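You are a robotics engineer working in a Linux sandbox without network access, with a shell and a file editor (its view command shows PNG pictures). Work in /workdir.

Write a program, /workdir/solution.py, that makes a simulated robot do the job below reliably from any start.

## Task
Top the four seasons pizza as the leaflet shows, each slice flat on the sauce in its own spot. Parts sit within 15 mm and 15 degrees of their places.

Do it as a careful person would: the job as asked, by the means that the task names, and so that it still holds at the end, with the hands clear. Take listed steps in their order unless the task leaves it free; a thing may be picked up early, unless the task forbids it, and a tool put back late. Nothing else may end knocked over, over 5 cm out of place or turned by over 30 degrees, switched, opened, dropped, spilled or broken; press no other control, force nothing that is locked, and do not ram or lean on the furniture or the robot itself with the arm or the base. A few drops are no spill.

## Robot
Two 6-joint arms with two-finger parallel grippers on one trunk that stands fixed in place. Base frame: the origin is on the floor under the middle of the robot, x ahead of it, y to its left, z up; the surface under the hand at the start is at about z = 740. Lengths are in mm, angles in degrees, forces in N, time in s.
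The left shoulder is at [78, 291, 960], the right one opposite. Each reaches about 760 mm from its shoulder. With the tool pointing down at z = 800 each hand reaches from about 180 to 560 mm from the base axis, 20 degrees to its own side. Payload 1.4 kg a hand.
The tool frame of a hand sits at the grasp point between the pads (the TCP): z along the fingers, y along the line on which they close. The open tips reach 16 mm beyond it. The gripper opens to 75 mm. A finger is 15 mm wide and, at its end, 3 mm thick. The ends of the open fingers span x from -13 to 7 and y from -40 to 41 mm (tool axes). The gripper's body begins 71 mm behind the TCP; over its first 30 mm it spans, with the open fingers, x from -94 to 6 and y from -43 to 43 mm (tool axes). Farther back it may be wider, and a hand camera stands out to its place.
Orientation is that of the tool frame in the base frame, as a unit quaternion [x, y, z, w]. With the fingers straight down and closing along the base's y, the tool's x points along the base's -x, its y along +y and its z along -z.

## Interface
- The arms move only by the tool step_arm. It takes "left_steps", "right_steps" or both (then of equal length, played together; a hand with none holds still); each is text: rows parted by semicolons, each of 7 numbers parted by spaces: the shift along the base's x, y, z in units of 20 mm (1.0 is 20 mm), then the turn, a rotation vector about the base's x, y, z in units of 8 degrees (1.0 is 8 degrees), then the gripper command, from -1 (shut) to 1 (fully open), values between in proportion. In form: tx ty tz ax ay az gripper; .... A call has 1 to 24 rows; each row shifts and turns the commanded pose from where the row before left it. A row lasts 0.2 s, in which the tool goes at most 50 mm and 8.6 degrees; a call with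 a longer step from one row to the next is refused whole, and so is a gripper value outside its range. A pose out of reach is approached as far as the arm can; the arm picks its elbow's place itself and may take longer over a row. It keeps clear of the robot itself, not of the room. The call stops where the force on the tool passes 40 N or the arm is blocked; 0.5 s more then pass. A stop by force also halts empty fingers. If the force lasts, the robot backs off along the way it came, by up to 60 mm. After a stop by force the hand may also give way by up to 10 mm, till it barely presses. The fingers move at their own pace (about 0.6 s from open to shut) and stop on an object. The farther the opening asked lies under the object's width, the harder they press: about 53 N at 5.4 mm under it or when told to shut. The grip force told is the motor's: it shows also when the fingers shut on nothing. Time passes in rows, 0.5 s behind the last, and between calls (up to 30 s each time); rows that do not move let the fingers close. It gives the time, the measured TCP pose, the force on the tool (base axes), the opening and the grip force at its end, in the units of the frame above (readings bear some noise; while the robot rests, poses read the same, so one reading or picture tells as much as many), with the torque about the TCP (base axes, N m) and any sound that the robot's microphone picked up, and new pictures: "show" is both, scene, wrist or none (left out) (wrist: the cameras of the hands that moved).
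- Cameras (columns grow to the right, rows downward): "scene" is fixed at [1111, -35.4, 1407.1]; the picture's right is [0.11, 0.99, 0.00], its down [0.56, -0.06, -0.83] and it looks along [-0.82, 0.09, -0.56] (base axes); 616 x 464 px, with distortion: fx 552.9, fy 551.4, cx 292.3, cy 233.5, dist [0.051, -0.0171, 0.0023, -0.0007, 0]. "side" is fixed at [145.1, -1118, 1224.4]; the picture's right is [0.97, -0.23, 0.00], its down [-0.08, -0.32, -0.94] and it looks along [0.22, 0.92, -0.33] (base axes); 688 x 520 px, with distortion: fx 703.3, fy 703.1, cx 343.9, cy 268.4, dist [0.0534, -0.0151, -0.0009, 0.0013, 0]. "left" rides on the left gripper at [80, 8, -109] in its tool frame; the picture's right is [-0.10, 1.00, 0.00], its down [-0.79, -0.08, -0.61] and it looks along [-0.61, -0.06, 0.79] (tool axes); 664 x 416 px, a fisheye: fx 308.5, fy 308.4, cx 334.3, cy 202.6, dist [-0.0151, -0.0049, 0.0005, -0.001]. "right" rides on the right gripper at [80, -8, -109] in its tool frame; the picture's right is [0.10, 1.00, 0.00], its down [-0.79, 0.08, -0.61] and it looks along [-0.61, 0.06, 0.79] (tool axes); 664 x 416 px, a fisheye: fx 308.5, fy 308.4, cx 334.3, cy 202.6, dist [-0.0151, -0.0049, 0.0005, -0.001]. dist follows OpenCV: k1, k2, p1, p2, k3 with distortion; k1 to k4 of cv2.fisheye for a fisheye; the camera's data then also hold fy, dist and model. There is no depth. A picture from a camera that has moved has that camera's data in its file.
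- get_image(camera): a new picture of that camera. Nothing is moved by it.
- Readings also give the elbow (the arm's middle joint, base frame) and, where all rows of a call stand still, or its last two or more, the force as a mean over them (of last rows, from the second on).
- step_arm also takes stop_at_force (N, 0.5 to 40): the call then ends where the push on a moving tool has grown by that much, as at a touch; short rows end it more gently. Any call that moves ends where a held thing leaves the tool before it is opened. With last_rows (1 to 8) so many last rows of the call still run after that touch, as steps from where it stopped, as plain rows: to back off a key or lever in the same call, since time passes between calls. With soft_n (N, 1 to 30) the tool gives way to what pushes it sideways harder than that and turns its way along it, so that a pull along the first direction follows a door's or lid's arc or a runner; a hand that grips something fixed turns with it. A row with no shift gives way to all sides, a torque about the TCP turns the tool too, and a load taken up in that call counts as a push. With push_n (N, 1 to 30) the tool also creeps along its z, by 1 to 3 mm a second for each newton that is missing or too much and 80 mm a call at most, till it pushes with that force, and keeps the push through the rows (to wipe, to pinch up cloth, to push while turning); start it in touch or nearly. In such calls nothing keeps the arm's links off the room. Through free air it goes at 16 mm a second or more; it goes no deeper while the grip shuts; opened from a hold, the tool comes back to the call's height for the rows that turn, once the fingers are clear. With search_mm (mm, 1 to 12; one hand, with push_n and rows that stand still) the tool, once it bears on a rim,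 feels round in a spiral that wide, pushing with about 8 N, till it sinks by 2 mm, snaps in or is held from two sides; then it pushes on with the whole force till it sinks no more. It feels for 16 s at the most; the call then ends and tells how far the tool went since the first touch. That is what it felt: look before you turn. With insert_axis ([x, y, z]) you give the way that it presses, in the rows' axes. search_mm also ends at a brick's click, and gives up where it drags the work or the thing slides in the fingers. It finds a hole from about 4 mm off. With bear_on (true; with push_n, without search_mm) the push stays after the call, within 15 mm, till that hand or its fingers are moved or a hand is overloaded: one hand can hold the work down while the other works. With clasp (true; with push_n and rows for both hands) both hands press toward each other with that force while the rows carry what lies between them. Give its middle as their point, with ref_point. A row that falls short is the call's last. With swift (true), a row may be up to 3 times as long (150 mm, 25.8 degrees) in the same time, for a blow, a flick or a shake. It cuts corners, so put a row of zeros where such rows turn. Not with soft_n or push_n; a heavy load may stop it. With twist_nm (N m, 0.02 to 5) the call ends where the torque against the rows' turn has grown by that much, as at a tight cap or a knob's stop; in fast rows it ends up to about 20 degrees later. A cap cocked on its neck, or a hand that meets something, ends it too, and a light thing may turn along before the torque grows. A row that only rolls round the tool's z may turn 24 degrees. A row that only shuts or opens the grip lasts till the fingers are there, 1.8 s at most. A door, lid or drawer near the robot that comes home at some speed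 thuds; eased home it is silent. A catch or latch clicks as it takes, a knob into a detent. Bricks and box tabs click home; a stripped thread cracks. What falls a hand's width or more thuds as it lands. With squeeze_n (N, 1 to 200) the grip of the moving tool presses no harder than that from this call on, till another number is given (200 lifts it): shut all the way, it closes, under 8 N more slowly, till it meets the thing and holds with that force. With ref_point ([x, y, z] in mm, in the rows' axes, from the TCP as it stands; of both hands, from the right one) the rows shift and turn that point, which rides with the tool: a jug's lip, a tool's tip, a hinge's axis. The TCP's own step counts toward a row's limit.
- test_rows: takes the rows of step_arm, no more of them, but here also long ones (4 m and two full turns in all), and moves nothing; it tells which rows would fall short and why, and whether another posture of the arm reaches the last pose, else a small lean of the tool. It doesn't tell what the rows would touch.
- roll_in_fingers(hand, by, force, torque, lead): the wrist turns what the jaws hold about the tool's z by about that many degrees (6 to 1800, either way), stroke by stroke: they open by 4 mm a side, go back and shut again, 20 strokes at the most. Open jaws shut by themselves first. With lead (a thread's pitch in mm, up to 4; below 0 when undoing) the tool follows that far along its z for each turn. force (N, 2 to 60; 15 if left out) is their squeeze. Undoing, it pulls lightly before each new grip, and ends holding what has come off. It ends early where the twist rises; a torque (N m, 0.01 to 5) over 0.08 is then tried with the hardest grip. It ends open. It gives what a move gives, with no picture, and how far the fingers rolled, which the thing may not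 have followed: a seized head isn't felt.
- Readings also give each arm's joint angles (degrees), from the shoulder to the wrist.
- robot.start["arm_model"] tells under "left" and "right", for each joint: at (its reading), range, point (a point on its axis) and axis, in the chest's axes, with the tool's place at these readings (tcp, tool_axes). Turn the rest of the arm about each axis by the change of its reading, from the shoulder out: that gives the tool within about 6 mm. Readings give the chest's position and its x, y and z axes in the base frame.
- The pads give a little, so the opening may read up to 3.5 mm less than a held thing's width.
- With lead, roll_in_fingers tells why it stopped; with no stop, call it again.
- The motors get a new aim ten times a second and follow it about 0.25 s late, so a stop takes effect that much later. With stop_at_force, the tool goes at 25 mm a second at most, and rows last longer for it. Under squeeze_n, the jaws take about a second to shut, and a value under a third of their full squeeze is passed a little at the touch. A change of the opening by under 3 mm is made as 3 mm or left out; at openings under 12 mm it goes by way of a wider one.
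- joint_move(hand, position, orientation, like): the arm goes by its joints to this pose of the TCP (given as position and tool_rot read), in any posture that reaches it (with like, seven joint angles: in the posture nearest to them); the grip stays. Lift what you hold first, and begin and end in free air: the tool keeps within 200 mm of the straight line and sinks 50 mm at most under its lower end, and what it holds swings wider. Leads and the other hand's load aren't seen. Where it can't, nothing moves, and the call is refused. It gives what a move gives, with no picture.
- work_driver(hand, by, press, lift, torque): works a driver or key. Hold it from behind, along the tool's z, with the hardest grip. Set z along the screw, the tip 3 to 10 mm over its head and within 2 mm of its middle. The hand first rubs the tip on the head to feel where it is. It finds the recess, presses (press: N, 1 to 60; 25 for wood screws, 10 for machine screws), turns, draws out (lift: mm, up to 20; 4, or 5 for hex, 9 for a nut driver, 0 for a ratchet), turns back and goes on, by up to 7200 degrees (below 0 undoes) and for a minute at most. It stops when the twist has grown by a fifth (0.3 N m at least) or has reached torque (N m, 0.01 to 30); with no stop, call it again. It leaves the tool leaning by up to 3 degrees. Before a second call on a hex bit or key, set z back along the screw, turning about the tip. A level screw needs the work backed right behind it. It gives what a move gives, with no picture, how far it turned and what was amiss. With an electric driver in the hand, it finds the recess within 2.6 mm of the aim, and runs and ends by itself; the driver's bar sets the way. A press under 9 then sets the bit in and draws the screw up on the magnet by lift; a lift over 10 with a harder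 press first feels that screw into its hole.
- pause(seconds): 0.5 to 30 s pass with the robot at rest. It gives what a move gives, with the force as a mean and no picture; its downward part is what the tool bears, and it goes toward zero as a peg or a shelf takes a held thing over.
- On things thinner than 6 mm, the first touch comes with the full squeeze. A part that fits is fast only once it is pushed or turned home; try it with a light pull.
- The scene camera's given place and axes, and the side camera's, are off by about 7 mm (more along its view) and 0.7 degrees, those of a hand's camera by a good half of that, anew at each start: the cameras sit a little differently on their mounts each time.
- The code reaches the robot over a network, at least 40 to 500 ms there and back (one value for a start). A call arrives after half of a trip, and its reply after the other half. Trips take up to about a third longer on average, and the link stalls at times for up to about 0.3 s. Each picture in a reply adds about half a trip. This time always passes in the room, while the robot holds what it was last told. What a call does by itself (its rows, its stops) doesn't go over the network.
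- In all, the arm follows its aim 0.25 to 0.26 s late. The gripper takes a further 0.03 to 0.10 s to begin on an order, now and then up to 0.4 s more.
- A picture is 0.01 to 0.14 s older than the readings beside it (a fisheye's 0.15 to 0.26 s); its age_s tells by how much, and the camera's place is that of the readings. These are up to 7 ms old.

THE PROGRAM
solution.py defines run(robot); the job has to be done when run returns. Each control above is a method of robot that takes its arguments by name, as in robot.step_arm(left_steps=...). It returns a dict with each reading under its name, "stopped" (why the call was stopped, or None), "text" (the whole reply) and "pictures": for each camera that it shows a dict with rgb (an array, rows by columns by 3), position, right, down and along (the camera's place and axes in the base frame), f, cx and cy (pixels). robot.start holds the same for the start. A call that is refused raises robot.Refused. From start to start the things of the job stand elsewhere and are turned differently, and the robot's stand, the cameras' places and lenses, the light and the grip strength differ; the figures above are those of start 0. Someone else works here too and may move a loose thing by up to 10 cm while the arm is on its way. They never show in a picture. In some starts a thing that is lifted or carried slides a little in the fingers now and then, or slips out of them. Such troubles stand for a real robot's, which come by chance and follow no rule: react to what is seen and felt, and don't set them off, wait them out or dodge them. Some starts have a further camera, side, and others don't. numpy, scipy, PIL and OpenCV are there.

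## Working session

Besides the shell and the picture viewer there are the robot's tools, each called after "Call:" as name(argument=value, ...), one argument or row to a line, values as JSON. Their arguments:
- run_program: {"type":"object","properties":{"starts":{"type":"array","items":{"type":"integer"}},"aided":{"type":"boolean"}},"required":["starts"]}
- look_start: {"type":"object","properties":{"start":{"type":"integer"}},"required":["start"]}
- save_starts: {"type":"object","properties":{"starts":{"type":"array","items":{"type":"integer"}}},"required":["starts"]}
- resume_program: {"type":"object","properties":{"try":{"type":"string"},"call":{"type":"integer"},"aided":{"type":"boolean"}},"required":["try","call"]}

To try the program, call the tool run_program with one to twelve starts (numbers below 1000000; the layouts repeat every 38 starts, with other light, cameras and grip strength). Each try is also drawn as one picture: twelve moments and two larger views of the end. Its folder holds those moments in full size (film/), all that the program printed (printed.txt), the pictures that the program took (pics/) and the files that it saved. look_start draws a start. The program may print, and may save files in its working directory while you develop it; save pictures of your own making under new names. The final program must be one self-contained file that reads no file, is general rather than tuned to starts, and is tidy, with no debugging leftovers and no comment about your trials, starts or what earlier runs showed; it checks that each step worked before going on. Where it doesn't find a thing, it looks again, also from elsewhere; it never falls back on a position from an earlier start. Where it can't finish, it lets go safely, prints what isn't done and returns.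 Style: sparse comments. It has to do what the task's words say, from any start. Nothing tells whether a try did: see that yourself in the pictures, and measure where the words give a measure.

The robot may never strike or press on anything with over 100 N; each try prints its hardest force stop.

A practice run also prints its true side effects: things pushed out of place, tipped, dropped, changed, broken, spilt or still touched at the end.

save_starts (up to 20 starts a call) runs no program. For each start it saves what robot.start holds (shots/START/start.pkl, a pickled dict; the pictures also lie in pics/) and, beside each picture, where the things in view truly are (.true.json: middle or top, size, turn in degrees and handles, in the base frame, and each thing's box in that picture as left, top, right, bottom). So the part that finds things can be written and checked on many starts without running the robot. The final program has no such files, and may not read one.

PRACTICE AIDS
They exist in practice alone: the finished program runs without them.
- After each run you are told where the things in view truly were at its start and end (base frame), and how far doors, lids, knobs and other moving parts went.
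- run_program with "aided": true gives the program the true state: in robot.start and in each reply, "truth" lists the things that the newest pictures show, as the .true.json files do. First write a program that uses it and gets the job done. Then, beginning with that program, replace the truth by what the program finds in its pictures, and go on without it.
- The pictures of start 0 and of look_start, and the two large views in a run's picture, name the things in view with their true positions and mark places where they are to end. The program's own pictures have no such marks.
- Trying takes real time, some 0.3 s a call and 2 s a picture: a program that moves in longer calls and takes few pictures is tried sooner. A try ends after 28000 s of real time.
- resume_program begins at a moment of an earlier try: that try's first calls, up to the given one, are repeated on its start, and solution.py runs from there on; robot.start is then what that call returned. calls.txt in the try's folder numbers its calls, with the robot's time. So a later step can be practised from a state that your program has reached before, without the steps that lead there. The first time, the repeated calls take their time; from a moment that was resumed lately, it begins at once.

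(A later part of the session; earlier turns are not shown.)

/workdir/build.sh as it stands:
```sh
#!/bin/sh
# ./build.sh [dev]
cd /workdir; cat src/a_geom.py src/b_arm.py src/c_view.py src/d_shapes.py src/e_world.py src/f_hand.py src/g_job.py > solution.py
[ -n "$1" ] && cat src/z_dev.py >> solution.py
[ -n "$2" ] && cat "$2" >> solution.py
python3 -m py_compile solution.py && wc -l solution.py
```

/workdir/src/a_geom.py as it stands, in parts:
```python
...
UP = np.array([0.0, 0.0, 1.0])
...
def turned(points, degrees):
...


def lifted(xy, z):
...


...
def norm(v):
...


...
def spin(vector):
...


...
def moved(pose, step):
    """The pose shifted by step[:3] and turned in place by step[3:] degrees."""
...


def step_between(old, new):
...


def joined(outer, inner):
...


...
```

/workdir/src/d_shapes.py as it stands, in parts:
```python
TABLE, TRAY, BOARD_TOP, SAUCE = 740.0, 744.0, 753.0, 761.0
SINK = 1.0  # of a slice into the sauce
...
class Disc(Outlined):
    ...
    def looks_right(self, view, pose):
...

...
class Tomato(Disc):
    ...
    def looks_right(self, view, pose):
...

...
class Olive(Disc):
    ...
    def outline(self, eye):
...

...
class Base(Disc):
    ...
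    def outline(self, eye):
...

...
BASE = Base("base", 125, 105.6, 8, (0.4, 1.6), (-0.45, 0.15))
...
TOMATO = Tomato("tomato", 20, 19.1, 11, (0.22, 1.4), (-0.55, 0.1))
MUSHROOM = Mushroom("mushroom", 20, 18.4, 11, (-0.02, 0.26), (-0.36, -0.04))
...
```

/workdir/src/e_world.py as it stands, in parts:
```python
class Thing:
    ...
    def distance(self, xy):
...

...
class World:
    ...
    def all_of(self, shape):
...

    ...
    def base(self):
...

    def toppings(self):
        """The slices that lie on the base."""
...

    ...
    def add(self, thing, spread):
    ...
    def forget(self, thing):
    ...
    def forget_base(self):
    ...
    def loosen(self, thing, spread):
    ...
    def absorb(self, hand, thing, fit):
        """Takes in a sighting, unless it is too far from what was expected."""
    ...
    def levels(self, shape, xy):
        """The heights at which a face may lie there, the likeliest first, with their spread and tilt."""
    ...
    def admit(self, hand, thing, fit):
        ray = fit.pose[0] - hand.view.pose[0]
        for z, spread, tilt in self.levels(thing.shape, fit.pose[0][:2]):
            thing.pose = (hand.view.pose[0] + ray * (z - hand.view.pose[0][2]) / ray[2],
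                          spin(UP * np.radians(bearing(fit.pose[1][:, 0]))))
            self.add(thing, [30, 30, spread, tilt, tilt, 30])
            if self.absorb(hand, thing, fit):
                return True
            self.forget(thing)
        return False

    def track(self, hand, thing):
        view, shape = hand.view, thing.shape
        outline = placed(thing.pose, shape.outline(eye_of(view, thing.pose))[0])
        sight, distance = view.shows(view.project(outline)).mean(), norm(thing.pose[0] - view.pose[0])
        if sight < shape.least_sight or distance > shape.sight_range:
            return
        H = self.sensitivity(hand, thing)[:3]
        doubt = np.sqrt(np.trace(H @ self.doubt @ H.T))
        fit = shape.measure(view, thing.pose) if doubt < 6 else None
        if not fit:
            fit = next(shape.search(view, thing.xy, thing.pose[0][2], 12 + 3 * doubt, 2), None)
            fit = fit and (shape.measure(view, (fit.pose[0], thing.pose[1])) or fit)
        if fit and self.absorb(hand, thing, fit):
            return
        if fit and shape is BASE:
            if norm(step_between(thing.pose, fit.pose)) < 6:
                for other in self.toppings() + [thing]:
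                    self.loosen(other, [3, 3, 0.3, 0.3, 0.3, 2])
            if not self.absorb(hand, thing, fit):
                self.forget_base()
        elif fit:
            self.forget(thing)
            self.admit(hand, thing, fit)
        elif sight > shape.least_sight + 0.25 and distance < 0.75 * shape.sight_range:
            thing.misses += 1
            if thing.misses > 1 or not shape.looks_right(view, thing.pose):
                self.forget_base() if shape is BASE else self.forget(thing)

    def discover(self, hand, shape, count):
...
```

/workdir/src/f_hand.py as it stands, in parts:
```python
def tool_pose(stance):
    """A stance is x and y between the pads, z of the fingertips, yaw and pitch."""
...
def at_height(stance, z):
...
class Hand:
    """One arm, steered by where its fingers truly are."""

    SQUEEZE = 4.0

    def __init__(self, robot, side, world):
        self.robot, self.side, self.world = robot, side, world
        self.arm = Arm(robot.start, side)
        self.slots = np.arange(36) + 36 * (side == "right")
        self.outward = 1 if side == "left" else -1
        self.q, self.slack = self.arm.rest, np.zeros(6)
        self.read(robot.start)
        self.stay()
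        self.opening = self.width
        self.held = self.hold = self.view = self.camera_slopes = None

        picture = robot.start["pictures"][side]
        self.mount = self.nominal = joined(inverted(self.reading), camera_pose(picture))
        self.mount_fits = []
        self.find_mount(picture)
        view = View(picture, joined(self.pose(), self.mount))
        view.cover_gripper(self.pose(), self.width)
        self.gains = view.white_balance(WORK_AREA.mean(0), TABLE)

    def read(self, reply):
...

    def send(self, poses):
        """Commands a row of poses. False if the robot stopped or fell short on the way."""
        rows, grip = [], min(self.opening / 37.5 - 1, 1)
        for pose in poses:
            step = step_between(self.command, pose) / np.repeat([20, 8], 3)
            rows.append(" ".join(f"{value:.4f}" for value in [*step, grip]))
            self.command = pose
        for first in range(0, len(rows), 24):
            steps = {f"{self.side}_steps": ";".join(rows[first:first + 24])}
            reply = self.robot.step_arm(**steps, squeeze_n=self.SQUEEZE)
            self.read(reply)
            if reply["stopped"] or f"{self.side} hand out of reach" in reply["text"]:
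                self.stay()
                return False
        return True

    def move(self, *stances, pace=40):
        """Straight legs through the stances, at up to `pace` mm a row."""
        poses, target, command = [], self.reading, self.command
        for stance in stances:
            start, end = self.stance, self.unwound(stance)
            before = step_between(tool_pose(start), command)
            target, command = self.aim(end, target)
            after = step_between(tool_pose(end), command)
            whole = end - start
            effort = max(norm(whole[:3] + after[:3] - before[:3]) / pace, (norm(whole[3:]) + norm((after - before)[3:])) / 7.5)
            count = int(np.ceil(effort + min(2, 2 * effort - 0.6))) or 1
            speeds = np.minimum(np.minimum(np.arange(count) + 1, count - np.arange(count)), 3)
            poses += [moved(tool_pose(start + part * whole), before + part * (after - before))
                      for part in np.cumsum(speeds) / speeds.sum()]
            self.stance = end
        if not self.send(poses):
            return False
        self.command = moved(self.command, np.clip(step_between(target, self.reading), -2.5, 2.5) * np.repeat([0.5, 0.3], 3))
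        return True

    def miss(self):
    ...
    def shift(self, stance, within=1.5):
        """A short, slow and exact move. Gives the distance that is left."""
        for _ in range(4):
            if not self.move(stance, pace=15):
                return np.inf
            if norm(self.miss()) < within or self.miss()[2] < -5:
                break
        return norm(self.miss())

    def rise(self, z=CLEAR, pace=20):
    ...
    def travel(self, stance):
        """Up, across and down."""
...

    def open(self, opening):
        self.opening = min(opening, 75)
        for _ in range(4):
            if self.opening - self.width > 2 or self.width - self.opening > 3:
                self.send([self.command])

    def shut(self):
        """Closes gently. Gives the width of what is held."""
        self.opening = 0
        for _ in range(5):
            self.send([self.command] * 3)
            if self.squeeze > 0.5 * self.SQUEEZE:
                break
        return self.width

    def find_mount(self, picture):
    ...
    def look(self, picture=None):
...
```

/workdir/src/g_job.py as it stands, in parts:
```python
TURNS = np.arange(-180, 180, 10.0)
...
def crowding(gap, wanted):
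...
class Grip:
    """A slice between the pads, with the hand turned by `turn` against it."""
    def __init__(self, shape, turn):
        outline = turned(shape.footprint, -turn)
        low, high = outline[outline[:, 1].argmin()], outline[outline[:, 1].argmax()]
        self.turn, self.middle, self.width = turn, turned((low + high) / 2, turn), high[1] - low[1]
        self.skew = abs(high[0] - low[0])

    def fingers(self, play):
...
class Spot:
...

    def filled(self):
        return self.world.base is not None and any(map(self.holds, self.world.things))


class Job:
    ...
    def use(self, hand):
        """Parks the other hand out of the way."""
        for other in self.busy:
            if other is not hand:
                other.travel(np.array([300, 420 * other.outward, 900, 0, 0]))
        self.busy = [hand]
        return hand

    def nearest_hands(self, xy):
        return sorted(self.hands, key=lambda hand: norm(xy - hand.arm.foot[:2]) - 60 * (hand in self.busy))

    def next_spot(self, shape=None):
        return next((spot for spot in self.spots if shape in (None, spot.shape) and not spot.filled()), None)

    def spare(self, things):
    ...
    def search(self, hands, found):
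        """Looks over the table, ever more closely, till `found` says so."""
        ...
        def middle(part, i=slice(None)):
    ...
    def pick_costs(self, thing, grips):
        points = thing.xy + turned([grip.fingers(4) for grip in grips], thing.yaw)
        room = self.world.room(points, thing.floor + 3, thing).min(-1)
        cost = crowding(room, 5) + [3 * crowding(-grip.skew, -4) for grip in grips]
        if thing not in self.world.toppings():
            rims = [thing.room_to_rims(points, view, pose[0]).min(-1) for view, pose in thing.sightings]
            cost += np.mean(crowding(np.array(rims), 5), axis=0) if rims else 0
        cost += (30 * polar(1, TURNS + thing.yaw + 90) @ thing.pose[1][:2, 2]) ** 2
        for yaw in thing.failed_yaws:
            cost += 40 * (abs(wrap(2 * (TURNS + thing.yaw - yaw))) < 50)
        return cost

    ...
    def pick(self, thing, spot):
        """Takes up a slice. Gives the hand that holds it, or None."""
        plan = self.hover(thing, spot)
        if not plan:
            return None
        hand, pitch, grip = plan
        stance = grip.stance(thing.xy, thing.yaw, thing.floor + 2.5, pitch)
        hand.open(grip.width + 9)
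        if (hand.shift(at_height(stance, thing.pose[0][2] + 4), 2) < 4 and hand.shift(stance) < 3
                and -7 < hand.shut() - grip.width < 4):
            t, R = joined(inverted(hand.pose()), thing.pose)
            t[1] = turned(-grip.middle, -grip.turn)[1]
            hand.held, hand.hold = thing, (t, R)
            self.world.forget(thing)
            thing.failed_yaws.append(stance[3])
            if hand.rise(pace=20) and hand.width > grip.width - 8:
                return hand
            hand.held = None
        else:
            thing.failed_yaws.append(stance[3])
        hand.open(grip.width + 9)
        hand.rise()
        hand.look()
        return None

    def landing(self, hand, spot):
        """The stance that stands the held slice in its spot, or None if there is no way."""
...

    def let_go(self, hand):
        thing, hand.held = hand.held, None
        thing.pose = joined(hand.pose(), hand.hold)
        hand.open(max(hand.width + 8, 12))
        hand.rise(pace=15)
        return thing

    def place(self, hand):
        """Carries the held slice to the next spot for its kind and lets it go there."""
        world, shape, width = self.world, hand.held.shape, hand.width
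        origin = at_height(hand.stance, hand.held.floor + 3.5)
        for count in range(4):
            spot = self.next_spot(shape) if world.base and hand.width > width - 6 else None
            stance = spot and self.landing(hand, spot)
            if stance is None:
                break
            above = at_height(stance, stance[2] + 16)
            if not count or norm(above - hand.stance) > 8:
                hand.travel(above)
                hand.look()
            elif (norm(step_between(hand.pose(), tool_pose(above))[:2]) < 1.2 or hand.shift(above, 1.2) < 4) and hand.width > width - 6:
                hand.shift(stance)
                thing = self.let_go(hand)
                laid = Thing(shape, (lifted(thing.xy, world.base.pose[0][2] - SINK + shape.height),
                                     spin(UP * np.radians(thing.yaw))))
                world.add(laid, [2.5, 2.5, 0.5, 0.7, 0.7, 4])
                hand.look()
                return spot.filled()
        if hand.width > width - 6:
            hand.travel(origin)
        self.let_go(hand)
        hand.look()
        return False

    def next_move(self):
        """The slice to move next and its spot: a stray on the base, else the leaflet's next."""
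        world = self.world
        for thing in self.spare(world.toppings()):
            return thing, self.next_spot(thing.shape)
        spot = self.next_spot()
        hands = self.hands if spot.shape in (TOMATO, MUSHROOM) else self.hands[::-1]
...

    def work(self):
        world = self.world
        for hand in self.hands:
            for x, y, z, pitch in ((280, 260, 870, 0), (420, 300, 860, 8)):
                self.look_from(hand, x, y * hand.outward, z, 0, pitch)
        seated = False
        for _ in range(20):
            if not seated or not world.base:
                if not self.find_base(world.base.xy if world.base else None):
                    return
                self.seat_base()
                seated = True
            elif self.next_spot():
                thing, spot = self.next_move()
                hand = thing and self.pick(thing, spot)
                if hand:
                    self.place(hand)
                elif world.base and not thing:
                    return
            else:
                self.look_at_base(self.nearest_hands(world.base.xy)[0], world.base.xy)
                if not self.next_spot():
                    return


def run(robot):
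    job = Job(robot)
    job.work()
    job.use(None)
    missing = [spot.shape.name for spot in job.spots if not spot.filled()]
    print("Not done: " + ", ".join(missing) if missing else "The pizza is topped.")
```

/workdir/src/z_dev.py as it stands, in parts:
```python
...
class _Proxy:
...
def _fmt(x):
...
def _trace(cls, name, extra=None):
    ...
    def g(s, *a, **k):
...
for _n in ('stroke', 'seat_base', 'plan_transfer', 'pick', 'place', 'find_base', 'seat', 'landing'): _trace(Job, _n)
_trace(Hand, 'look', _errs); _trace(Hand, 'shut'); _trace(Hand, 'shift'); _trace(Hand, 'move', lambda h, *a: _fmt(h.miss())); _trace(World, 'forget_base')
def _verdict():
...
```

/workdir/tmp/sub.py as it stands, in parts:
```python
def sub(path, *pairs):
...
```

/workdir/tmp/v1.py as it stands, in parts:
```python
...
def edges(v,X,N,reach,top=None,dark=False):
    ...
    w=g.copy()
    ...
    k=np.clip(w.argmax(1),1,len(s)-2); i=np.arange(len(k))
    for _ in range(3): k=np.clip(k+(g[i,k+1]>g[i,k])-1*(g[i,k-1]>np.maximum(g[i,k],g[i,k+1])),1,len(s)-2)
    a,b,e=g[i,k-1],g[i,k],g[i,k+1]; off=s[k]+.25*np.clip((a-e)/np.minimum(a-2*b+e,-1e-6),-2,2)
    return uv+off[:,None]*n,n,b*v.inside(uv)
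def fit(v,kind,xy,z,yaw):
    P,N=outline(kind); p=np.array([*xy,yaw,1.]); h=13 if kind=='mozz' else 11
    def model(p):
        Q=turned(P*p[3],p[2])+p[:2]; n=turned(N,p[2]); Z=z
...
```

View /workdir/tmp/a.png

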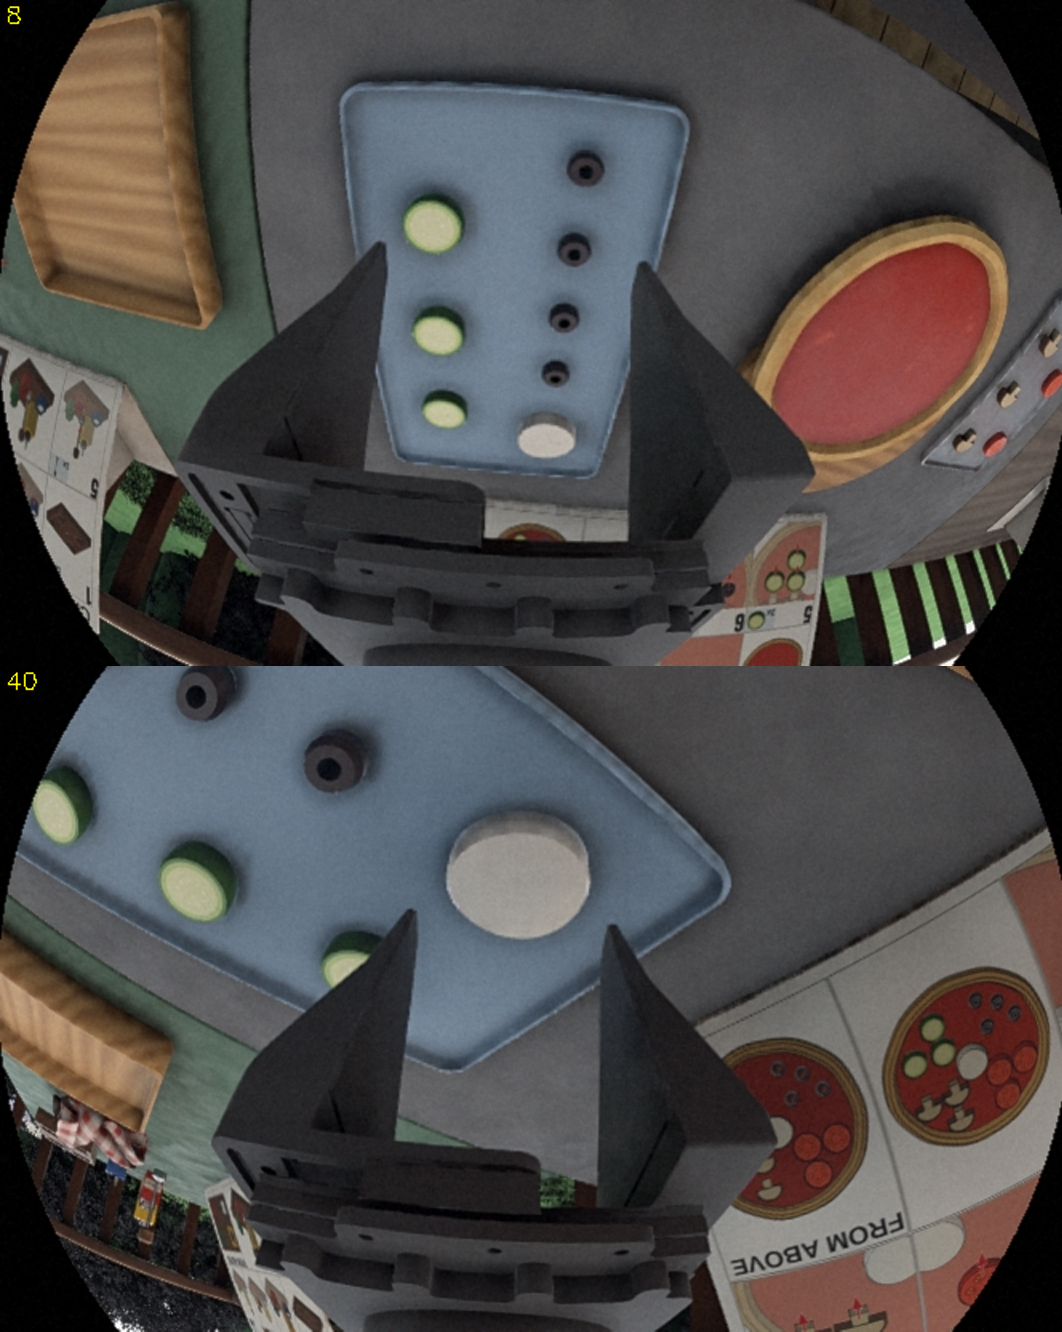

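View /workdir/tmp/leaf_raw.png

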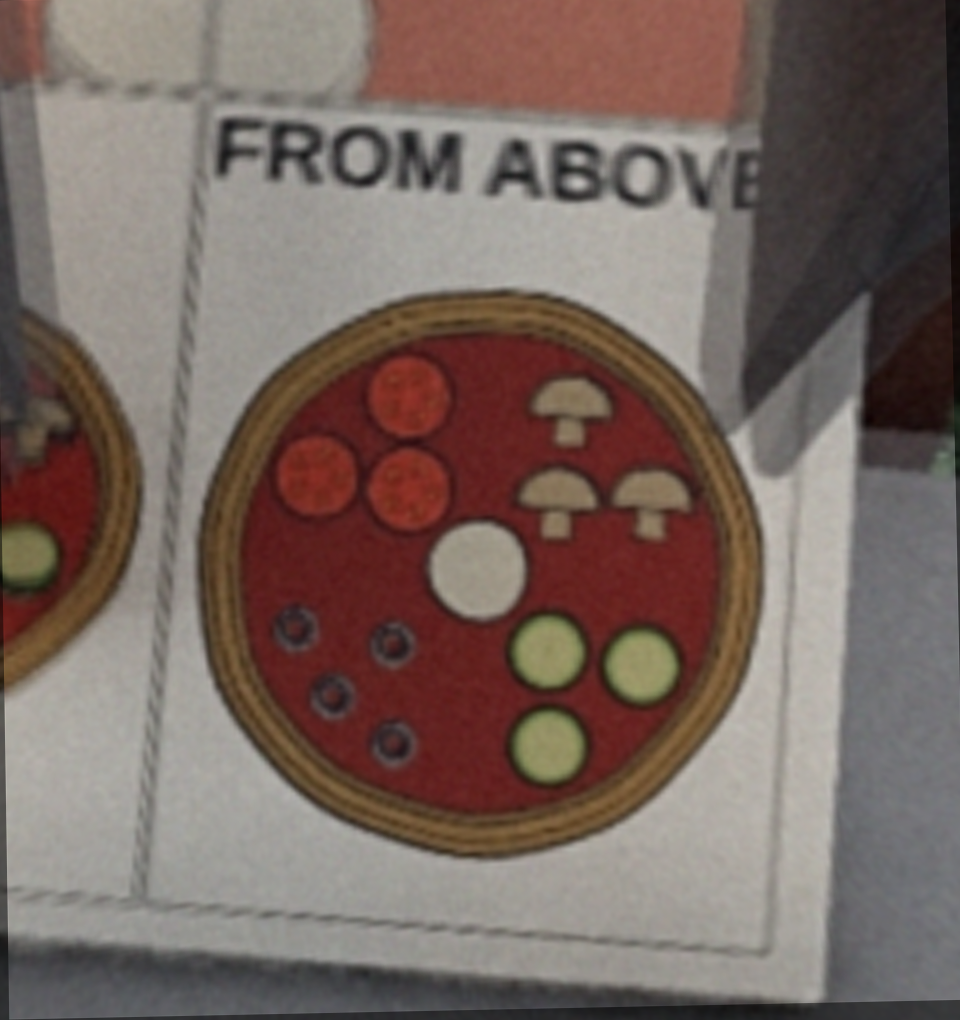

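```bash
cd /workdir && cat tmp/sub.py && python3 - <<'E'
import sys; sys.path.insert(0,'tmp')
from sub import sub
sub('src/f_hand.py',
('''    SQUEEZE = 4.0

''',''),
('''        self.opening = self.width
''','''        self.opening, self.squeeze_limit = self.width, 200
'''),
('''    def send(self, poses):
        """Commands a row of poses. False if the robot stopped or fell short on the way."""
        rows, grip = [], min(self.opening / 37.5 - 1, 1)
        for pose in poses:
            step = step_between(self.command, pose) / np.repeat([20, 8], 3)
            rows.append(" ".join(f"{value:.4f}" for value in [*step, grip]))
            self.command = pose
''','''    def send(self, poses, openings):
        """Commands a row for each pose. False if the robot stopped or fell short on the way."""
        rows = []
        for pose, opening in zip(poses, openings):
            step = step_between(self.command, pose) / np.repeat([20, 8], 3)
            rows.append(" ".join(f"{value:.4f}" for value in [*step, min(opening / 37.5 - 1, 1)]))
            self.command, self.opening = pose, opening
'''),
('squeeze_n=self.SQUEEZE)','squeeze_n=self.squeeze_limit)'),
('''        if not self.send(poses):
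            return False
        self.command = moved(self.command, np.clip(step_between(target, self.reading), -2.5, 2.5) * np.repeat([0.5, 0.3], 3))
        return True
''','''        if not self.send(poses, [self.opening] * len(poses)):
            return False
        lag = step_between(target, self.reading)
        touching = self.squeeze_limit < 200 or self.stance[2] < SAUCE + 12 and lag[2] > 2.5
        if not touching:
            self.command = moved(self.command, np.clip(lag, -2.5, 2.5) * np.repeat([0.5, 0.3], 3))
        return True
'''),
('''        for _ in range(4):
            if not self.move(stance, pace=15):
                return np.inf
            if norm(self.miss()) < within or self.miss()[2] < -5:
                break
''','''        for _ in range(3):
            if not self.move(stance, pace=15):
                return np.inf
            if norm(self.miss()) < within or self.miss()[2] < -4:
                break
'''),
('''    def open(self, opening):
        self.opening = min(opening, 75)
        for _ in range(4):
            if self.opening - self.width > 2 or self.width - self.opening > 3:
                self.send([self.command])

    def shut(self):
        """Closes gently. Gives the width of what is held."""
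        self.opening = 0
        for _ in range(5):
            self.send([self.command] * 3)
            if self.squeeze > 0.5 * self.SQUEEZE:
                break
        return self.width
''','''    def set_fingers(self, *openings):
        self.send([self.command] * len(openings), openings)

    def open(self, opening):
        self.opening = opening
        for _ in range(3):
            if opening - self.width > 2 or self.width - opening > 3:
                self.set_fingers(opening)
        self.squeeze_limit = 200

    def shut(self):
        """Closes on the crust and keeps up a light squeeze. Gives the width of what is held."""
        self.squeeze_limit = 4
        for _ in range(3):
            self.set_fingers(0, 0, 0)
            if self.squeeze > 2:
                break
        return self.width

    def pinch(self, width):
        """Closes on a soft slice by the opening alone, since a set squeeze overshoots and dents it.

        The fingers make no step under 3 mm, so each tighter try comes by way of a wider opening.
        """
        opening = width - 0.3
        while opening > width - 7:
            self.set_fingers(opening + 4.6, opening)
            if self.squeeze > 2:
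                return True
            opening -= 1.2 if self.squeeze < 0.6 else 0.7
        return False

    @property
    def holding(self):
        return self.squeeze > 0.6
'''))
sub('src/e_world.py',
('''        for z, spread, tilt in self.levels(thing.shape, fit.pose[0][:2]):
''','''        near = norm(ray) < 260 or thing.shape is BASE
        for z, spread, tilt in self.levels(thing.shape, fit.pose[0][:2])[:1 + near]:
'''),
('''            if self.absorb(hand, thing, fit):
                return True
            self.forget(thing)
        return False
''','''            if self.absorb(hand, thing, fit) and thing.floor > TABLE - 4:
                return True
            self.forget(thing)
        return False
'''),
('''        elif fit:
            self.forget(thing)
            self.admit(hand, thing, fit)
        elif sight > shape.least_sight + 0.25 and distance < 0.75 * shape.sight_range:
            thing.misses += 1
            if thing.misses > 1 or not shape.looks_right(view, thing.pose):
                self.forget_base() if shape is BASE else self.forget(thing)
''','''        elif sight > shape.least_sight + 0.25 and distance < 0.7 * shape.sight_range:
            if fit:
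                self.loosen(thing, [6, 6, 0, 0, 0, 10])
                if self.absorb(hand, thing, fit):
                    return
            thing.misses += 1
            if thing.misses > (len(thing.sightings) > 1) or not (fit or shape.looks_right(view, thing.pose)):
                self.forget_base() if shape is BASE else self.forget(thing)
                if fit:
                    self.admit(hand, Thing(shape, fit.pose), fit)
'''))
sub('src/g_job.py',
('''        low, high = outline[outline[:, 1].argmin()], outline[outline[:, 1].argmax()]
        self.turn, self.middle, self.width = turn, turned((low + high) / 2, turn), high[1] - low[1]
        self.skew = abs(high[0] - low[0])
''','''        across = outline[:, 1]
        along = sum(outline[abs(across - end) < 0.5, 0].mean() for end in (across.min(), across.max()))
        self.turn, self.width = turn, np.ptp(across)
        self.middle = turned(np.array([along, across.min() + across.max()]) / 2, turn)
'''),
('''        cost = crowding(room, 5) + [3 * crowding(-grip.skew, -4) for grip in grips]
''','''        widths = np.array([grip.width for grip in grips])
        cost = crowding(room, 5) + 1000 * (widths > widths.min() + 1.8)
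'''),
('''    def filled(self):
''','''    def blocked_by(self, thing):
        return thing.distance(self.xy) < self.shape.radius - 8

    def filled(self):
'''),
('''    def next_spot(self, shape=None):
        return next((spot for spot in self.spots if shape in (None, spot.shape) and not spot.filled()), None)
''','''    def open_spots(self):
        return [spot for spot in self.spots if not spot.filled()]

    def spot_for(self, thing):
        """The first open spot of a slice's kind on which no other lies."""
        others = [other for other in self.spare(self.world.toppings()) if other is not thing]
        free = [spot for spot in self.open_spots()
                if spot.shape is thing.shape and not any(map(spot.blocked_by, others))]
        return min(free, key=lambda spot: not spot.blocked_by(thing), default=None)
'''),
('''        if (hand.shift(at_height(stance, thing.pose[0][2] + 4), 2) < 4 and hand.shift(stance) < 3
                and -7 < hand.shut() - grip.width < 4):
''','''        thing.failed_yaws.append(stance[3])
        if (hand.shift(at_height(stance, thing.pose[0][2] + 4), 2) < 4 and hand.shift(stance) < 3
                and hand.pinch(grip.width)):
'''),
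('''            thing.failed_yaws.append(stance[3])
            if hand.rise(pace=20) and hand.width > grip.width - 8:
                return hand
            hand.held = None
        else:
            thing.failed_yaws.append(stance[3])
        hand.open(grip.width + 9)
''','''            return hand
        hand.open(grip.width + 9)
'''),
)
s=open('src/g_job.py').read()
a=s.index('    def let_go(self, hand):'); b=s.index('    def work(self):')
s=s[:a]+'''    def let_go(self, hand):
        thing, hand.held = hand.held, None
        thing.pose = joined(hand.pose(), hand.hold)
        hand.open(hand.opening + 8)
        hand.rise(pace=15)
        return thing

    def place(self, hand, spot):
        """Carries the held slice to a spot and lets it go there, else puts it back."""
        world, shape = self.world, hand.held.shape
        origin, looked = hand.stance, False
        for count in range(5):
            stance = self.landing(hand, spot) if world.base and hand.holding else None
            if stance is None:
                break
            above = at_height(stance, stance[2] + 16)
            if not looked or norm(above - hand.stance) > 8:
                looked = hand.travel(above) and hand.holding
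                if looked:
                    hand.look()
                    spot = world.base and self.spot_for(hand.held)
                    if not spot:
                        break
                continue
            aside = norm(step_between(hand.pose(), tool_pose(above))[:2])
            if (aside < 1.2 or hand.shift(above, 1.2) < 4) and hand.holding:
                hand.shift(stance)
                thing = self.let_go(hand)
                top = world.base.pose[0][2] - SINK + shape.height
                world.add(Thing(shape, (lifted(thing.xy, top), spin(UP * np.radians(thing.yaw)))),
                          [2.5, 2.5, 0.5, 0.7, 0.7, 4])
                hand.look()
                return
        if hand.holding:
            hand.travel(at_height(origin, origin[2] + 1))
        self.let_go(hand)
        hand.opening = 75
        hand.move(at_height(hand.stance, 835))
        hand.look()

    def next_slice(self):
        """The slice to move next: one that lies in the way of the leaflet's next step, else one for it."""
        world, shape = self.world, self.open_spots()[0].shape
        spots = [spot for spot in self.open_spots() if spot.shape is shape]
        strays = [thing for thing in self.spare(world.toppings())
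                  if thing.shape is shape or any(spot.blocked_by(thing) for spot in spots)]
        for thing in sorted(strays, key=lambda thing: -thing.floor):
            if self.spot_for(thing):
                return thing
        hands = self.hands if shape in (TOMATO, MUSHROOM) else self.hands[::-1]
        self.search(hands, lambda: not world.base or self.spare(world.all_of(shape)))
        return min(self.spare(world.all_of(shape)) if world.base else [], default=None,
                   key=lambda thing: norm(thing.xy - spots[0].xy) + 300 * len(thing.failed_yaws))

'''+s[b:]
open('src/g_job.py','w').write(s)
sub('src/g_job.py',
('for _ in range(20):','for _ in range(24):'),
('''            elif self.next_spot():
                thing, spot = self.next_move()
                hand = thing and self.pick(thing, spot)
                if hand:
                    self.place(hand)
                elif world.base and not thing:
                    return
''','''            elif self.open_spots():
                thing = self.next_slice()
                spot = thing and self.spot_for(thing)
                hand = spot and self.pick(thing, spot)
                if hand:
                    self.place(hand, spot)
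                elif world.base and not spot:
                    return
'''),
('''                if not self.next_spot():
''','''                if not self.open_spots():
'''),
('[spot.shape.name for spot in job.spots if not spot.filled()]','[spot.shape.name for spot in job.open_spots()]'))
sub('src/z_dev.py',
("_trace(Hand, 'shut');","_trace(Hand, 'shut'); _trace(Hand, 'set_fingers', lambda h, *a: 'w%.1f F%.1f' % (h.width, h.squeeze));"),
("lambda h, *a: _fmt(h.miss())","lambda h, *a: _fmt(h.miss()) + (' F%.1f' % h.squeeze if h.held else '')"))
E
./build.sh dev; python3 - <<'E'
import os; os.chdir('/workdir')
exec(open('solution.py').read())
for t in TURNS: g=Grip(MUSHROOM,t); print(t,g.width.round(1),g.middle.round(1),end=' | ')
E
```

```text
def sub(path, *pairs):
    s=open(path).read()
    for a,b in pairs:
        assert s.count(a)==1,(path,a,s.count(a))
        s=s.replace(a,b)
    open(path,'w').write(s)
1570 solution.py
-180.0 40.0 [-1.8 -0. ] | -170.0 39.7 [-1.3  0.2] | -160.0 38.8 [-0.1  0.6] | -150.0 37.3 [1.5 1.3] | -140.0 35.3 [2.9 2.3] | -130.0 34.1 [-2.3 -3.2] | -120.0 34.5 [-1.3 -1.7] | -110.0 34.4 [-0.6 -0.2] | -100.0 33.9 [-0.2  1.5] | -90.0 33.0 [ 0. -0.] | -80.0 33.9 [-0.2 -1.5] | -70.0 34.4 [-0.6  0.2] | -60.0 34.5 [-1.3  1.8] | -50.0 34.1 [-2.3  3.2] | -40.0 35.3 [ 2.9 -2.3] | -30.0 37.3 [ 1.5 -1.3] | -20.0 38.8 [-0.1 -0.6] | -10.0 39.7 [-1.3 -0.2] | 0.0 40.0 [-1.8  0. ] | 10.0 39.7 [-1.3  0.2] | 20.0 38.8 [-0.1  0.6] | 30.0 37.3 [1.5 1.3] | 40.0 35.3 [2.9 2.3] | 50.0 34.1 [-2.3 -3.2] | 60.0 34.5 [-1.3 -1.7] | 70.0 34.4 [-0.6 -0.2] | 80.0 33.9 [-0.2  1.5] | 90.0 33.0 [0. 0.] | 100.0 33.9 [-0.2 -1.5] | 110.0 34.4 [-0.6  0.2] | 120.0 34.5 [-1.3  1.7] | 130.0 34.1 [-2.3  3.2] | 140.0 35.3 [ 2.9 -2.3] | 150.0 37.3 [ 1.5 -1.3] | 160.0 38.8 [-0.1 -0.6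] | 170.0 39.7 [-1.3 -0.2] | 
```

Call:
run_program(
  starts=[0,4],
  aided=true,
)

```text
start 0: the program ran to its end; ended at 610 s after 401 calls; force stops 0; side effects: none; picture: runs/015_start0/film.png
truly, at the start (base frame, mm): pizza base middle [367.0, 39.0, 761.0], turned -46.0 degrees; mozzarella slice middle [512.0, -208.0, 750.0], turned -84.0 degrees; tomato slice middle [356.0, 400.0, 749.0], turned 167.0 degrees; tomato slice middle [471.0, 380.0, 749.0], turned 60.0 degrees; tomato slice middle [225.0, 417.0, 745.0], turned -84.0 degrees; mushroom slice middle [308.0, 306.0, 749.0], turned -96.0 degrees; mushroom slice middle [387.0, 297.0, 749.0], turned -96.0 degrees; mushroom slice middle [467.0, 288.0, 749.0], turned -96.0 degrees; courgette slice middle [342.0, -307.0, 749.0], turned -84.0 degrees; courgette slice middle [422.0, -298.0, 749.0], turned -84.0 degrees; courgette slice middle [501.0, -289.0, 749.0], turned -84.0 degrees; olive ring middle [294.0, -231.0, 749.0], turned -84.0 degrees; olive ring middle [343.0, -226.0, 749.0], turned -84.0 degrees; olive ring middle [393.0, -220.0, 749.0], turned -84.0 degrees; olive ring middle [443.0, -215.0, 749.0], turned -84.0 degrees; round pizza board middle [433.0, 51.0, 746.0], turned -102.0 degrees
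truly, at the end (base frame, mm): pizza base middle [429.0, 53.0, 761.0], turned -91.0 degrees; mozzarella slice middle [426.0, 52.0, 766.0], turned -55.0 degrees; tomato slice middle [464.0, 130.0, 766.0], turned 147.0 degrees; tomato slice middle [459.0, 85.0, 766.0], turned 19.0 degrees; tomato slice middle [505.0, 84.0, 766.0], turned -174.0 degrees; mushroom slice middle [500.0, 20.0, 765.0], turned -90.0 degrees; mushroom slice middle [463.0, -20.0, 765.0], turned -90.0 degrees; mushroom slice middle [458.0, 27.0, 765.0], turned -90.0 degrees; courgette slice middle [342.0, -307.0, 749.0], turned -84.0 degrees; courgette slice middle [422.0, -298.0, 749.0], turned -84.0 degrees; courgette slice middle [501.0, -289.0, 749.0], turned -84.0 degrees; olive ring middle [294.0, -231.0, 749.0], turned -84.0 degrees; olive ring middle [343.0, -226.0, 749.0], turned -84.0 degrees; olive ring middle [393.0, -221.0, 749.0], turned -84.0 degrees; olive ring middle [443.0, -215.0, 749.0], turned -84.0 degrees; steel topping tray middle [392.0, 337.0, 745.0], turned -96.0 degrees
Not done: mushroom, mushroom, mushroom, courgette, courgette, courgette, olive, olive, olive, olive
FAIL 3 4 4 4 8/1 3/1 5/1 319z-16 278z-16 323z-16 307z-16 349z-16 335z-16 310z-16 yaw -91 calls 402 pics 140 real 1558

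start 4: the program ran to its end; ended at 294 s after 159 calls; force stops 0; side effects: none; picture: runs/015_start4/film.png
truly, at the start (base frame, mm): pizza base middle [523.0, 180.0, 763.0], turned 24.0 degrees; mozzarella slice middle [613.0, -182.0, 750.0], turned -77.0 degrees; tomato slice middle [305.0, 342.0, 745.0], turned -29.0 degrees; tomato slice middle [452.0, 468.0, 745.0], turned -12.0 degrees; tomato slice middle [321.0, 444.0, 745.0], turned -153.0 degrees; mushroom slice middle [405.0, 298.0, 749.0], turned -91.0 degrees; mushroom slice middle [485.0, 297.0, 750.0], turned -91.0 degrees; mushroom slice middle [565.0, 296.0, 750.0], turned -91.0 degrees; courgette slice middle [456.0, -300.0, 749.0], turned -77.0 degrees; courgette slice middle [534.0, -282.0, 749.0], turned -77.0 degrees; courgette slice middle [611.0, -264.0, 749.0], turned -77.0 degrees; olive ring middle [399.0, -231.0, 749.0], turned -77.0 degrees; olive ring middle [447.0, -220.0, 749.0], turned -77.0 degrees; olive ring middle [496.0, -209.0, 749.0], turned -77.0 degrees; olive ring middle [545.0, -197.0, 749.0], turned -77.0 degrees; steel topping tray middle [486.0, 337.0, 745.0], turned -91.0 degrees
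truly, at the end (base frame, mm): pizza base middle [497.0, 44.0, 761.0], turned -93.0 degrees; mozzarella slice middle [613.0, -182.0, 750.0], turned -77.0 degrees; tomato slice middle [305.0, 342.0, 745.0], turned -29.0 degrees; tomato slice middle [452.0, 468.0, 745.0], turned -12.0 degrees; tomato slice middle [321.0, 444.0, 745.0], turned -153.0 degrees; mushroom slice middle [405.0, 298.0, 749.0], turned -91.0 degrees; mushroom slice middle [499.0, 285.0, 749.0], turned -98.0 degrees; mushroom slice middle [582.0, 269.0, 749.0], turned -101.0 degrees; courgette slice middle [456.0, -300.0, 749.0], turned -77.0 degrees; courgette slice middle [534.0, -282.0, 749.0], turned -77.0 degrees; courgette slice middle [611.0, -264.0, 749.0], turned -77.0 degrees; olive ring middle [399.0, -231.0, 749.0], turned -77.0 degrees; olive ring middle [447.0, -220.0, 749.0], turned -77.0 degrees; olive ring middle [496.0, -209.0, 749.0], turned -77.0 degrees; olive ring middle [545.0, -197.0, 749.0], turned -77.0 degrees; bread tray middle [430.0, -585.0, 755.0], turned -90.0 degrees
Not done: mozzarella, tomato, tomato, tomato, mushroom, mushroom, mushroom, courgette, courgette, courgette, olive, olive, olive, olive
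FAIL 254z-16 350z-20 324z-20 378z-20 266z-16/-8 307z-16/-8 266z-16/-8 303z-16 265z-16 313z-16 289z-16 329z-16 320z-16 298z-16 yaw -93 calls 160 pics 53 real 780
```

```bash
cd /workdir; grep -n "set_fingers" runs/015_start0/trace.txt | cut -c1-100 | awk '{print $1,$4,$5,$8,$9,$10}' | sed 's/None//' | head -70 | tr '\n' ';'; echo; grep -n " pick \| place (" runs/015_start0/trace.txt | cut -c1-100; echo; cut -c1-190 runs/015_start4/trace.txt | grep -v " move \| shift \|set_fing" | sed -n '1,75p'
```

```text
21:17 (0 0  w15.9 F5.4;24:19 (32) -> F0.1 +1 ;36:26 (0 0  w17.0 F5.6;39:28 (32) -> F0.1 +1 ;51:35 (0 0  w16.3 F4.6;54:37 (32) -> F0.1 +1 ;76:50 (50.3 45.7) w45.9 F0.0 +1;77:51 (49.1 44.5) w43.3 F3.7 +1;88:57 (52.5) -> F0.0 +1 ;101:65 (44.3 39.7) w40.0 F0.0 +1;102:66 (43.1 38.5) w37.0 F3.4 +1;112:71 (46.5) -> F0.0 +1 ;124:78 (44.3 39.7) w40.0 F0.1 +1;125:79 (43.1 38.5) w37.0 F3.1 +1;135:84 (46.5) -> F0.0 +1 ;150:93 (44.3 39.7) w40.0 F0.3 +1;151:94 (43.1 38.5) w38.9 F0.9 +1;153:95 (42.4 37.8) w36.6 F4.2 +1;164:101 (45.8) -> F0.1 +1 ;176:108 (38.4 33.8) w33.7 F1.2 +1;178:109 (37.7 33.1) w33.3 F2.7 +1;189:115 (41.1) -> F0.0 +1 ;201:122 (38.4 33.8) w32.6 F3.5 +1;212:128 (41.8) -> F0.1 +1 ;224:135 (38.4 33.8) w34.0 F1.2 +1;225:136 (37.7 33.1) w33.3 F1.8 +1;226:137 (37.0 32.4) w32.9 F3.4 +1;238:144 (40.4) -> F0.1 +1 ;377:261 (44.3 39.7) w40.0 F0.0 +1;378:262 (43.1 38.5) w37.0 F2.7 +1;389:268 (46.5) -> F0.0 +1 ;475:343 (44.3 39.7) w40.0 F0.1 +1;476:344 (43.1 38.5) w37.0 F2.7 +1;487:350 (46.5) -> F0.0 +1 ;
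78:46 86s pick (mozz[518, -214, 757] spot[0, 0]) -> R  +6
91:52 97s place (R spot[0, 0]) -> None  +8
103:60 109s pick (toma[481, 374, 756] spot[34, 34]) -> L  +7
115:67 118s place (L spot[34, 34]) -> None  +7
126:74 127s pick (toma[366, 395, 756] spot[37, 75]) -> L  +6
138:80 137s place (L spot[37, 75]) -> None  +7
154:87 155s pick (toma[236, 412, 751] spot[75, 37]) -> L  +9
167:96 167s place (L spot[75, 37]) -> None  +8
179:104 176s pick (mush[477, 281, 755] spot[32, -34]) -> L  +6
192:110 186s place (L spot[32, -34]) -> None  +8
202:118 194s pick (mush[398, 290, 755] spot[35, -75]) -> L  +5
215:123 205s place (L spot[35, -75]) -> None  +8
227:131 215s pick (mush[319, 300, 755] spot[73, -37]) -> L  +7
241:138 227s place (L spot[73, -37]) -> None  +9
247:147 233s pick (cour[426, -304, 755] spot[-34, -34]) -> None  +3
292:182 290s pick (toma[478, 128, 764] spot[37, 75]) -> None  +5
379:253 412s pick (toma[476, 85, 761] spot[34, 34]) -> L  +10
392:263 420s place (L spot[34, 34]) -> None  +8
477:336 529s pick (toma[474, 82, 760] spot[34, 34]) -> L  +9
490:345 537s place (L spot[34, 34]) -> None  +8
539:395 595s pick (toma[479, 70, 757] spot[34, 34]) -> None  +0
547:395 605s pick (toma[482, 119, 760] spot[37, 75]) -> None  +5
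549:400 605s pick (mush[476, 0, 756] spot[32, -34]) -> None  +0
551:400 605s pick (mush[476, 0, 756] spot[32, -34]) -> None  +0
553:400 605s pick (mush[476, 0, 756] spot[32, -34]) -> None  +0

3 3s look () -> None L tom(-9,-1,2) tom(-11,-2,2) tom(-12,1,2) mus(-6,1,0,1) +1
5 7s look () -> None L tom(-9,6,2) mus(-7,5,-0,1) bas(-6,7,-2,1) boa +1
8 12s look () -> None R cou(-5,1,0) oli(-2,1,-0) oli(-3,2,-0) +1
10 15s look () -> None R cou(-4,2,0) oli(-2,2,-0) oli(-3,2,-0) cou(-5,1,-0) cou(-4,0,-0) oli(-2,2,-0) +1
11 15s forget_base () -> None  +0
13 21s look () -> None L boa bas(-7,6,-3,1) +1
11 21s find_base ([516.8,186.5]) -> True  +3
14 21s seat () -> [498.0,55.2]  +0
15 26s look () -> None L bas(-7,5,-3,1) +1
17 31s shut () -> 15.7  +1
14 38s stroke (L [[590.2,98.4,762.1,400.0,36.0],[559.2,40.9,762.1,383.3,36.0],[513.3,-5.9,762.1,366.7,36.0],[456.3,-38.9,762.1,350.0,36.0]]) -> [476.3,73.1]  +7
21 38s forget_base () -> None  +0
22 40s look () -> None L boa(-5,7,-0) bas(-5,6,0,1) mus(-5,7,0,1) mus(-4,7,0,0) +1
21 40s find_base ([476.3,73.1]) -> True  +2
23 40s seat () -> [497.4,53.6]  +0
24 44s look () -> None L bas(-5,6,0,1) mus(-7,6,0,1) mus(-7,6,0,0) +1
26 50s shut () -> 15.4  +1
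   STOP 27 stopped in row 14 (left hand): the held thing left the tool; the commanded pose is now the
23 57s stroke (L [[502.7,196.2,763.2,350.0,36.0],[554.9,174.0,763.2,333.3,36.0],[598.4,137.7,763.2,316.7,36.0],[629.7,90.2,763.2,300.0,36.0]]) -> [532.4,41.5]  +7
30 57s forget_base () -> None  +0
31 59s look () -> None L boa(14,12,-0) oli(22,10,0) oli(22,11,-0) mus(9,14,0,1) bas(14,13,0,1) oli(21,13,0) +1
30 59s find_base ([532.4,41.5]) -> True  +2
32 59s seat () -> [517.3,58.3]  +0
33 63s look () -> None L mus(8,14,1,2) bas(14,13,-0,1) oli(22,13,-0) +1
37 70s shut () -> 15.4  +1
32 76s stroke (L [[563.1,-50.3,762.7,370.0,36.0],[518.1,-56.3,762.7,356.7,36.0],[472.9,-51.8,762.7,343.3,36.0],[430.0,-37.0,762.7,330.0,36.0]]) -> [487.8,62.3]  +9
41 76s forget_base () -> None  +0
42 78s look () -> None L boa(14,12,-0) oli(22,9,0) oli(23,10,-0) mus(8,12,0,2) mus(9,14,1,2) bas(14,11,0,2) +1
41 78s find_base ([487.8,62.3]) -> True  +2
43 78s seat () -> [517.4,58.4]  +0
44 83s look () -> None L tom(7,7,1) tom(4,7,1) mus(8,12,0,2) bas(14,11,1,2) +1
46 88s shut () -> 16.6  +1
43 93s stroke (L [[383.8,123.9,762.9,420.0,14.0],[399.4,127.6,762.9,416.7,14.0],[415.2,130.4,762.9,413.3,14.0],[431.1,132.3,762.9,410.0,14.0]]) -> [518.9,58.2]  +7
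50 93s forget_base () -> None  +0
51 96s look () -> None L boa(14,12,-0) oli(22,9,0) oli(22,10,-0) mus(8,12,0,2) mus(8,14,1,2) oli(21,13,0) bas(14,12,0,2) +1
50 96s find_base ([518.9,58.2]) -> True  +2
52 96s seat () -> [517.4,57.9]  +0
53 99s look () -> None L oli(22,9,-1) oli(22,13,0) bas(14,12,0,2) +1
55 104s shut () -> 15.7  +1
52 108s stroke (L [[404.6,-2.6,763.1,300.0,14.0],[410.1,-2.7,763.1,300.8,14.0],[415.5,-2.7,763.1,301.7,14.0],[421.0,-2.6,763.1,302.5,14.0]]) -> [517.7,59.4]  +7
59 108s forget_base () -> None  +0
60 110s look () -> None L boa(14,12,-0) oli(22,9,0) oli(22,9,-1) mus(8,12,0,2) mus(8,14,1,2) oli(22,12,0) bas(15,12,0,2) +1
59 110s find_base ([517.7,59.4]) -> True  +2
61 110s seat () -> [517.4,58.2]  +0
14 110s seat_base () -> True  +47
63 116s look () -> None R cou(-27,-1,0) oli(22,10,1) oli(-26,-1,0) cou(-28,-0,0) oli(22,11,-0) oli(22,12,-1) cou(-28,-0,-0) +1
65 119s look () -> None R cou(-27,-0,-0) oli(22,11,0) oli(22,12,-1) cou(-27,-0,-0) moz(-27,1,0) +1
66 119s plan_transfer (mozz[586, -181, 757] spot[0, 0] (R L)) -> (R 31 g10)  +0
67 122s look () -> None R oli(23,12,-1) cou(-26,-1,-0) moz(-26,0,-0) +1
68 122s plan_transfer (mozz[587, -182, 757] spot[0, 0] (R)) -> (R 31 g10)  +0
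70 125s look () -> None R cou(-26,-1,-0) moz(-26,0,-0) +1
66 125s pick (mozz[586, -181, 757] spot[0, 0]) -> None  +5
71 125s plan_transfer (mozz[587, -182, 757] spot[0, 0] (R L)) -> (R 31 g40)  +0
73 128s forget_base () -> None  +0
72 128s look () -> None R oli-miss cou(-26,-1,-1) moz(-27,0,0) +1
71 128s pick (mozz[587, -182, 757] spot[0, 0]) -> None  +2
75 134s look () -> None L tom(5,12,0) mus(10,10,-1,1) boa mus(9,13,0,2) mus(9,14,1,1) oli-miss bas(16,15,1,0) +1
76 134s forget_base () -> None  +0
77 137s look () -> None L boa(15,13,-0) oli(22,10,0) oli(22,11,-0) mus(9,13,0,2) mus(9,14,1,1) oli(22,12,-1) bas(16,13,0,2) +1
73 137s find_base (None) -> True  +5
78 137s seat () -> [517.9,58.7]  +0
78 137s seat_base () -> True  +0
78 137s plan_transfer (mozz[586, -182, 757] spot[0, 0] (R L)) -> (R 31 g40)  +0
81 144s forget_base () -> None  +0
80 144s look () -> None R oli(22,12,-0) cou(-26,-1,-1) moz(-27,0,-0) +1
78 144s pick (mozz[586, -182, 757] spot[0, 0]) -> None  +3
83 149s look () -> None L tom(6,11,0) mus(10,10,-1,1) boa mus(9,12,0,2) mus(10,14,1,1) bas(16,13,0,1) +1
84 149s forget_base () -> None  +0
85 152s look () -> None L boa(15,12,-0) oli(22,10,0) oli(22,11,0) mus(9,12,0,2) mus(10,14,1,1) oli(22,12,-0) bas(16,12,0,1) +1
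81 152s find_base (None) -> True  +5
86 152s seat () -> [518.0,58.3]  +0
86 152s seat_base () -> True  +0
86 152s plan_transfer (mozz[586, -182, 757] spot[0, 0] (R L)) -> (R 31 g40)  +0
89 159s forget_base () -> None  +0
88 159s look () -> None R oli-miss cou(-26,-0,-1) moz(-27,0,-0) +1
```

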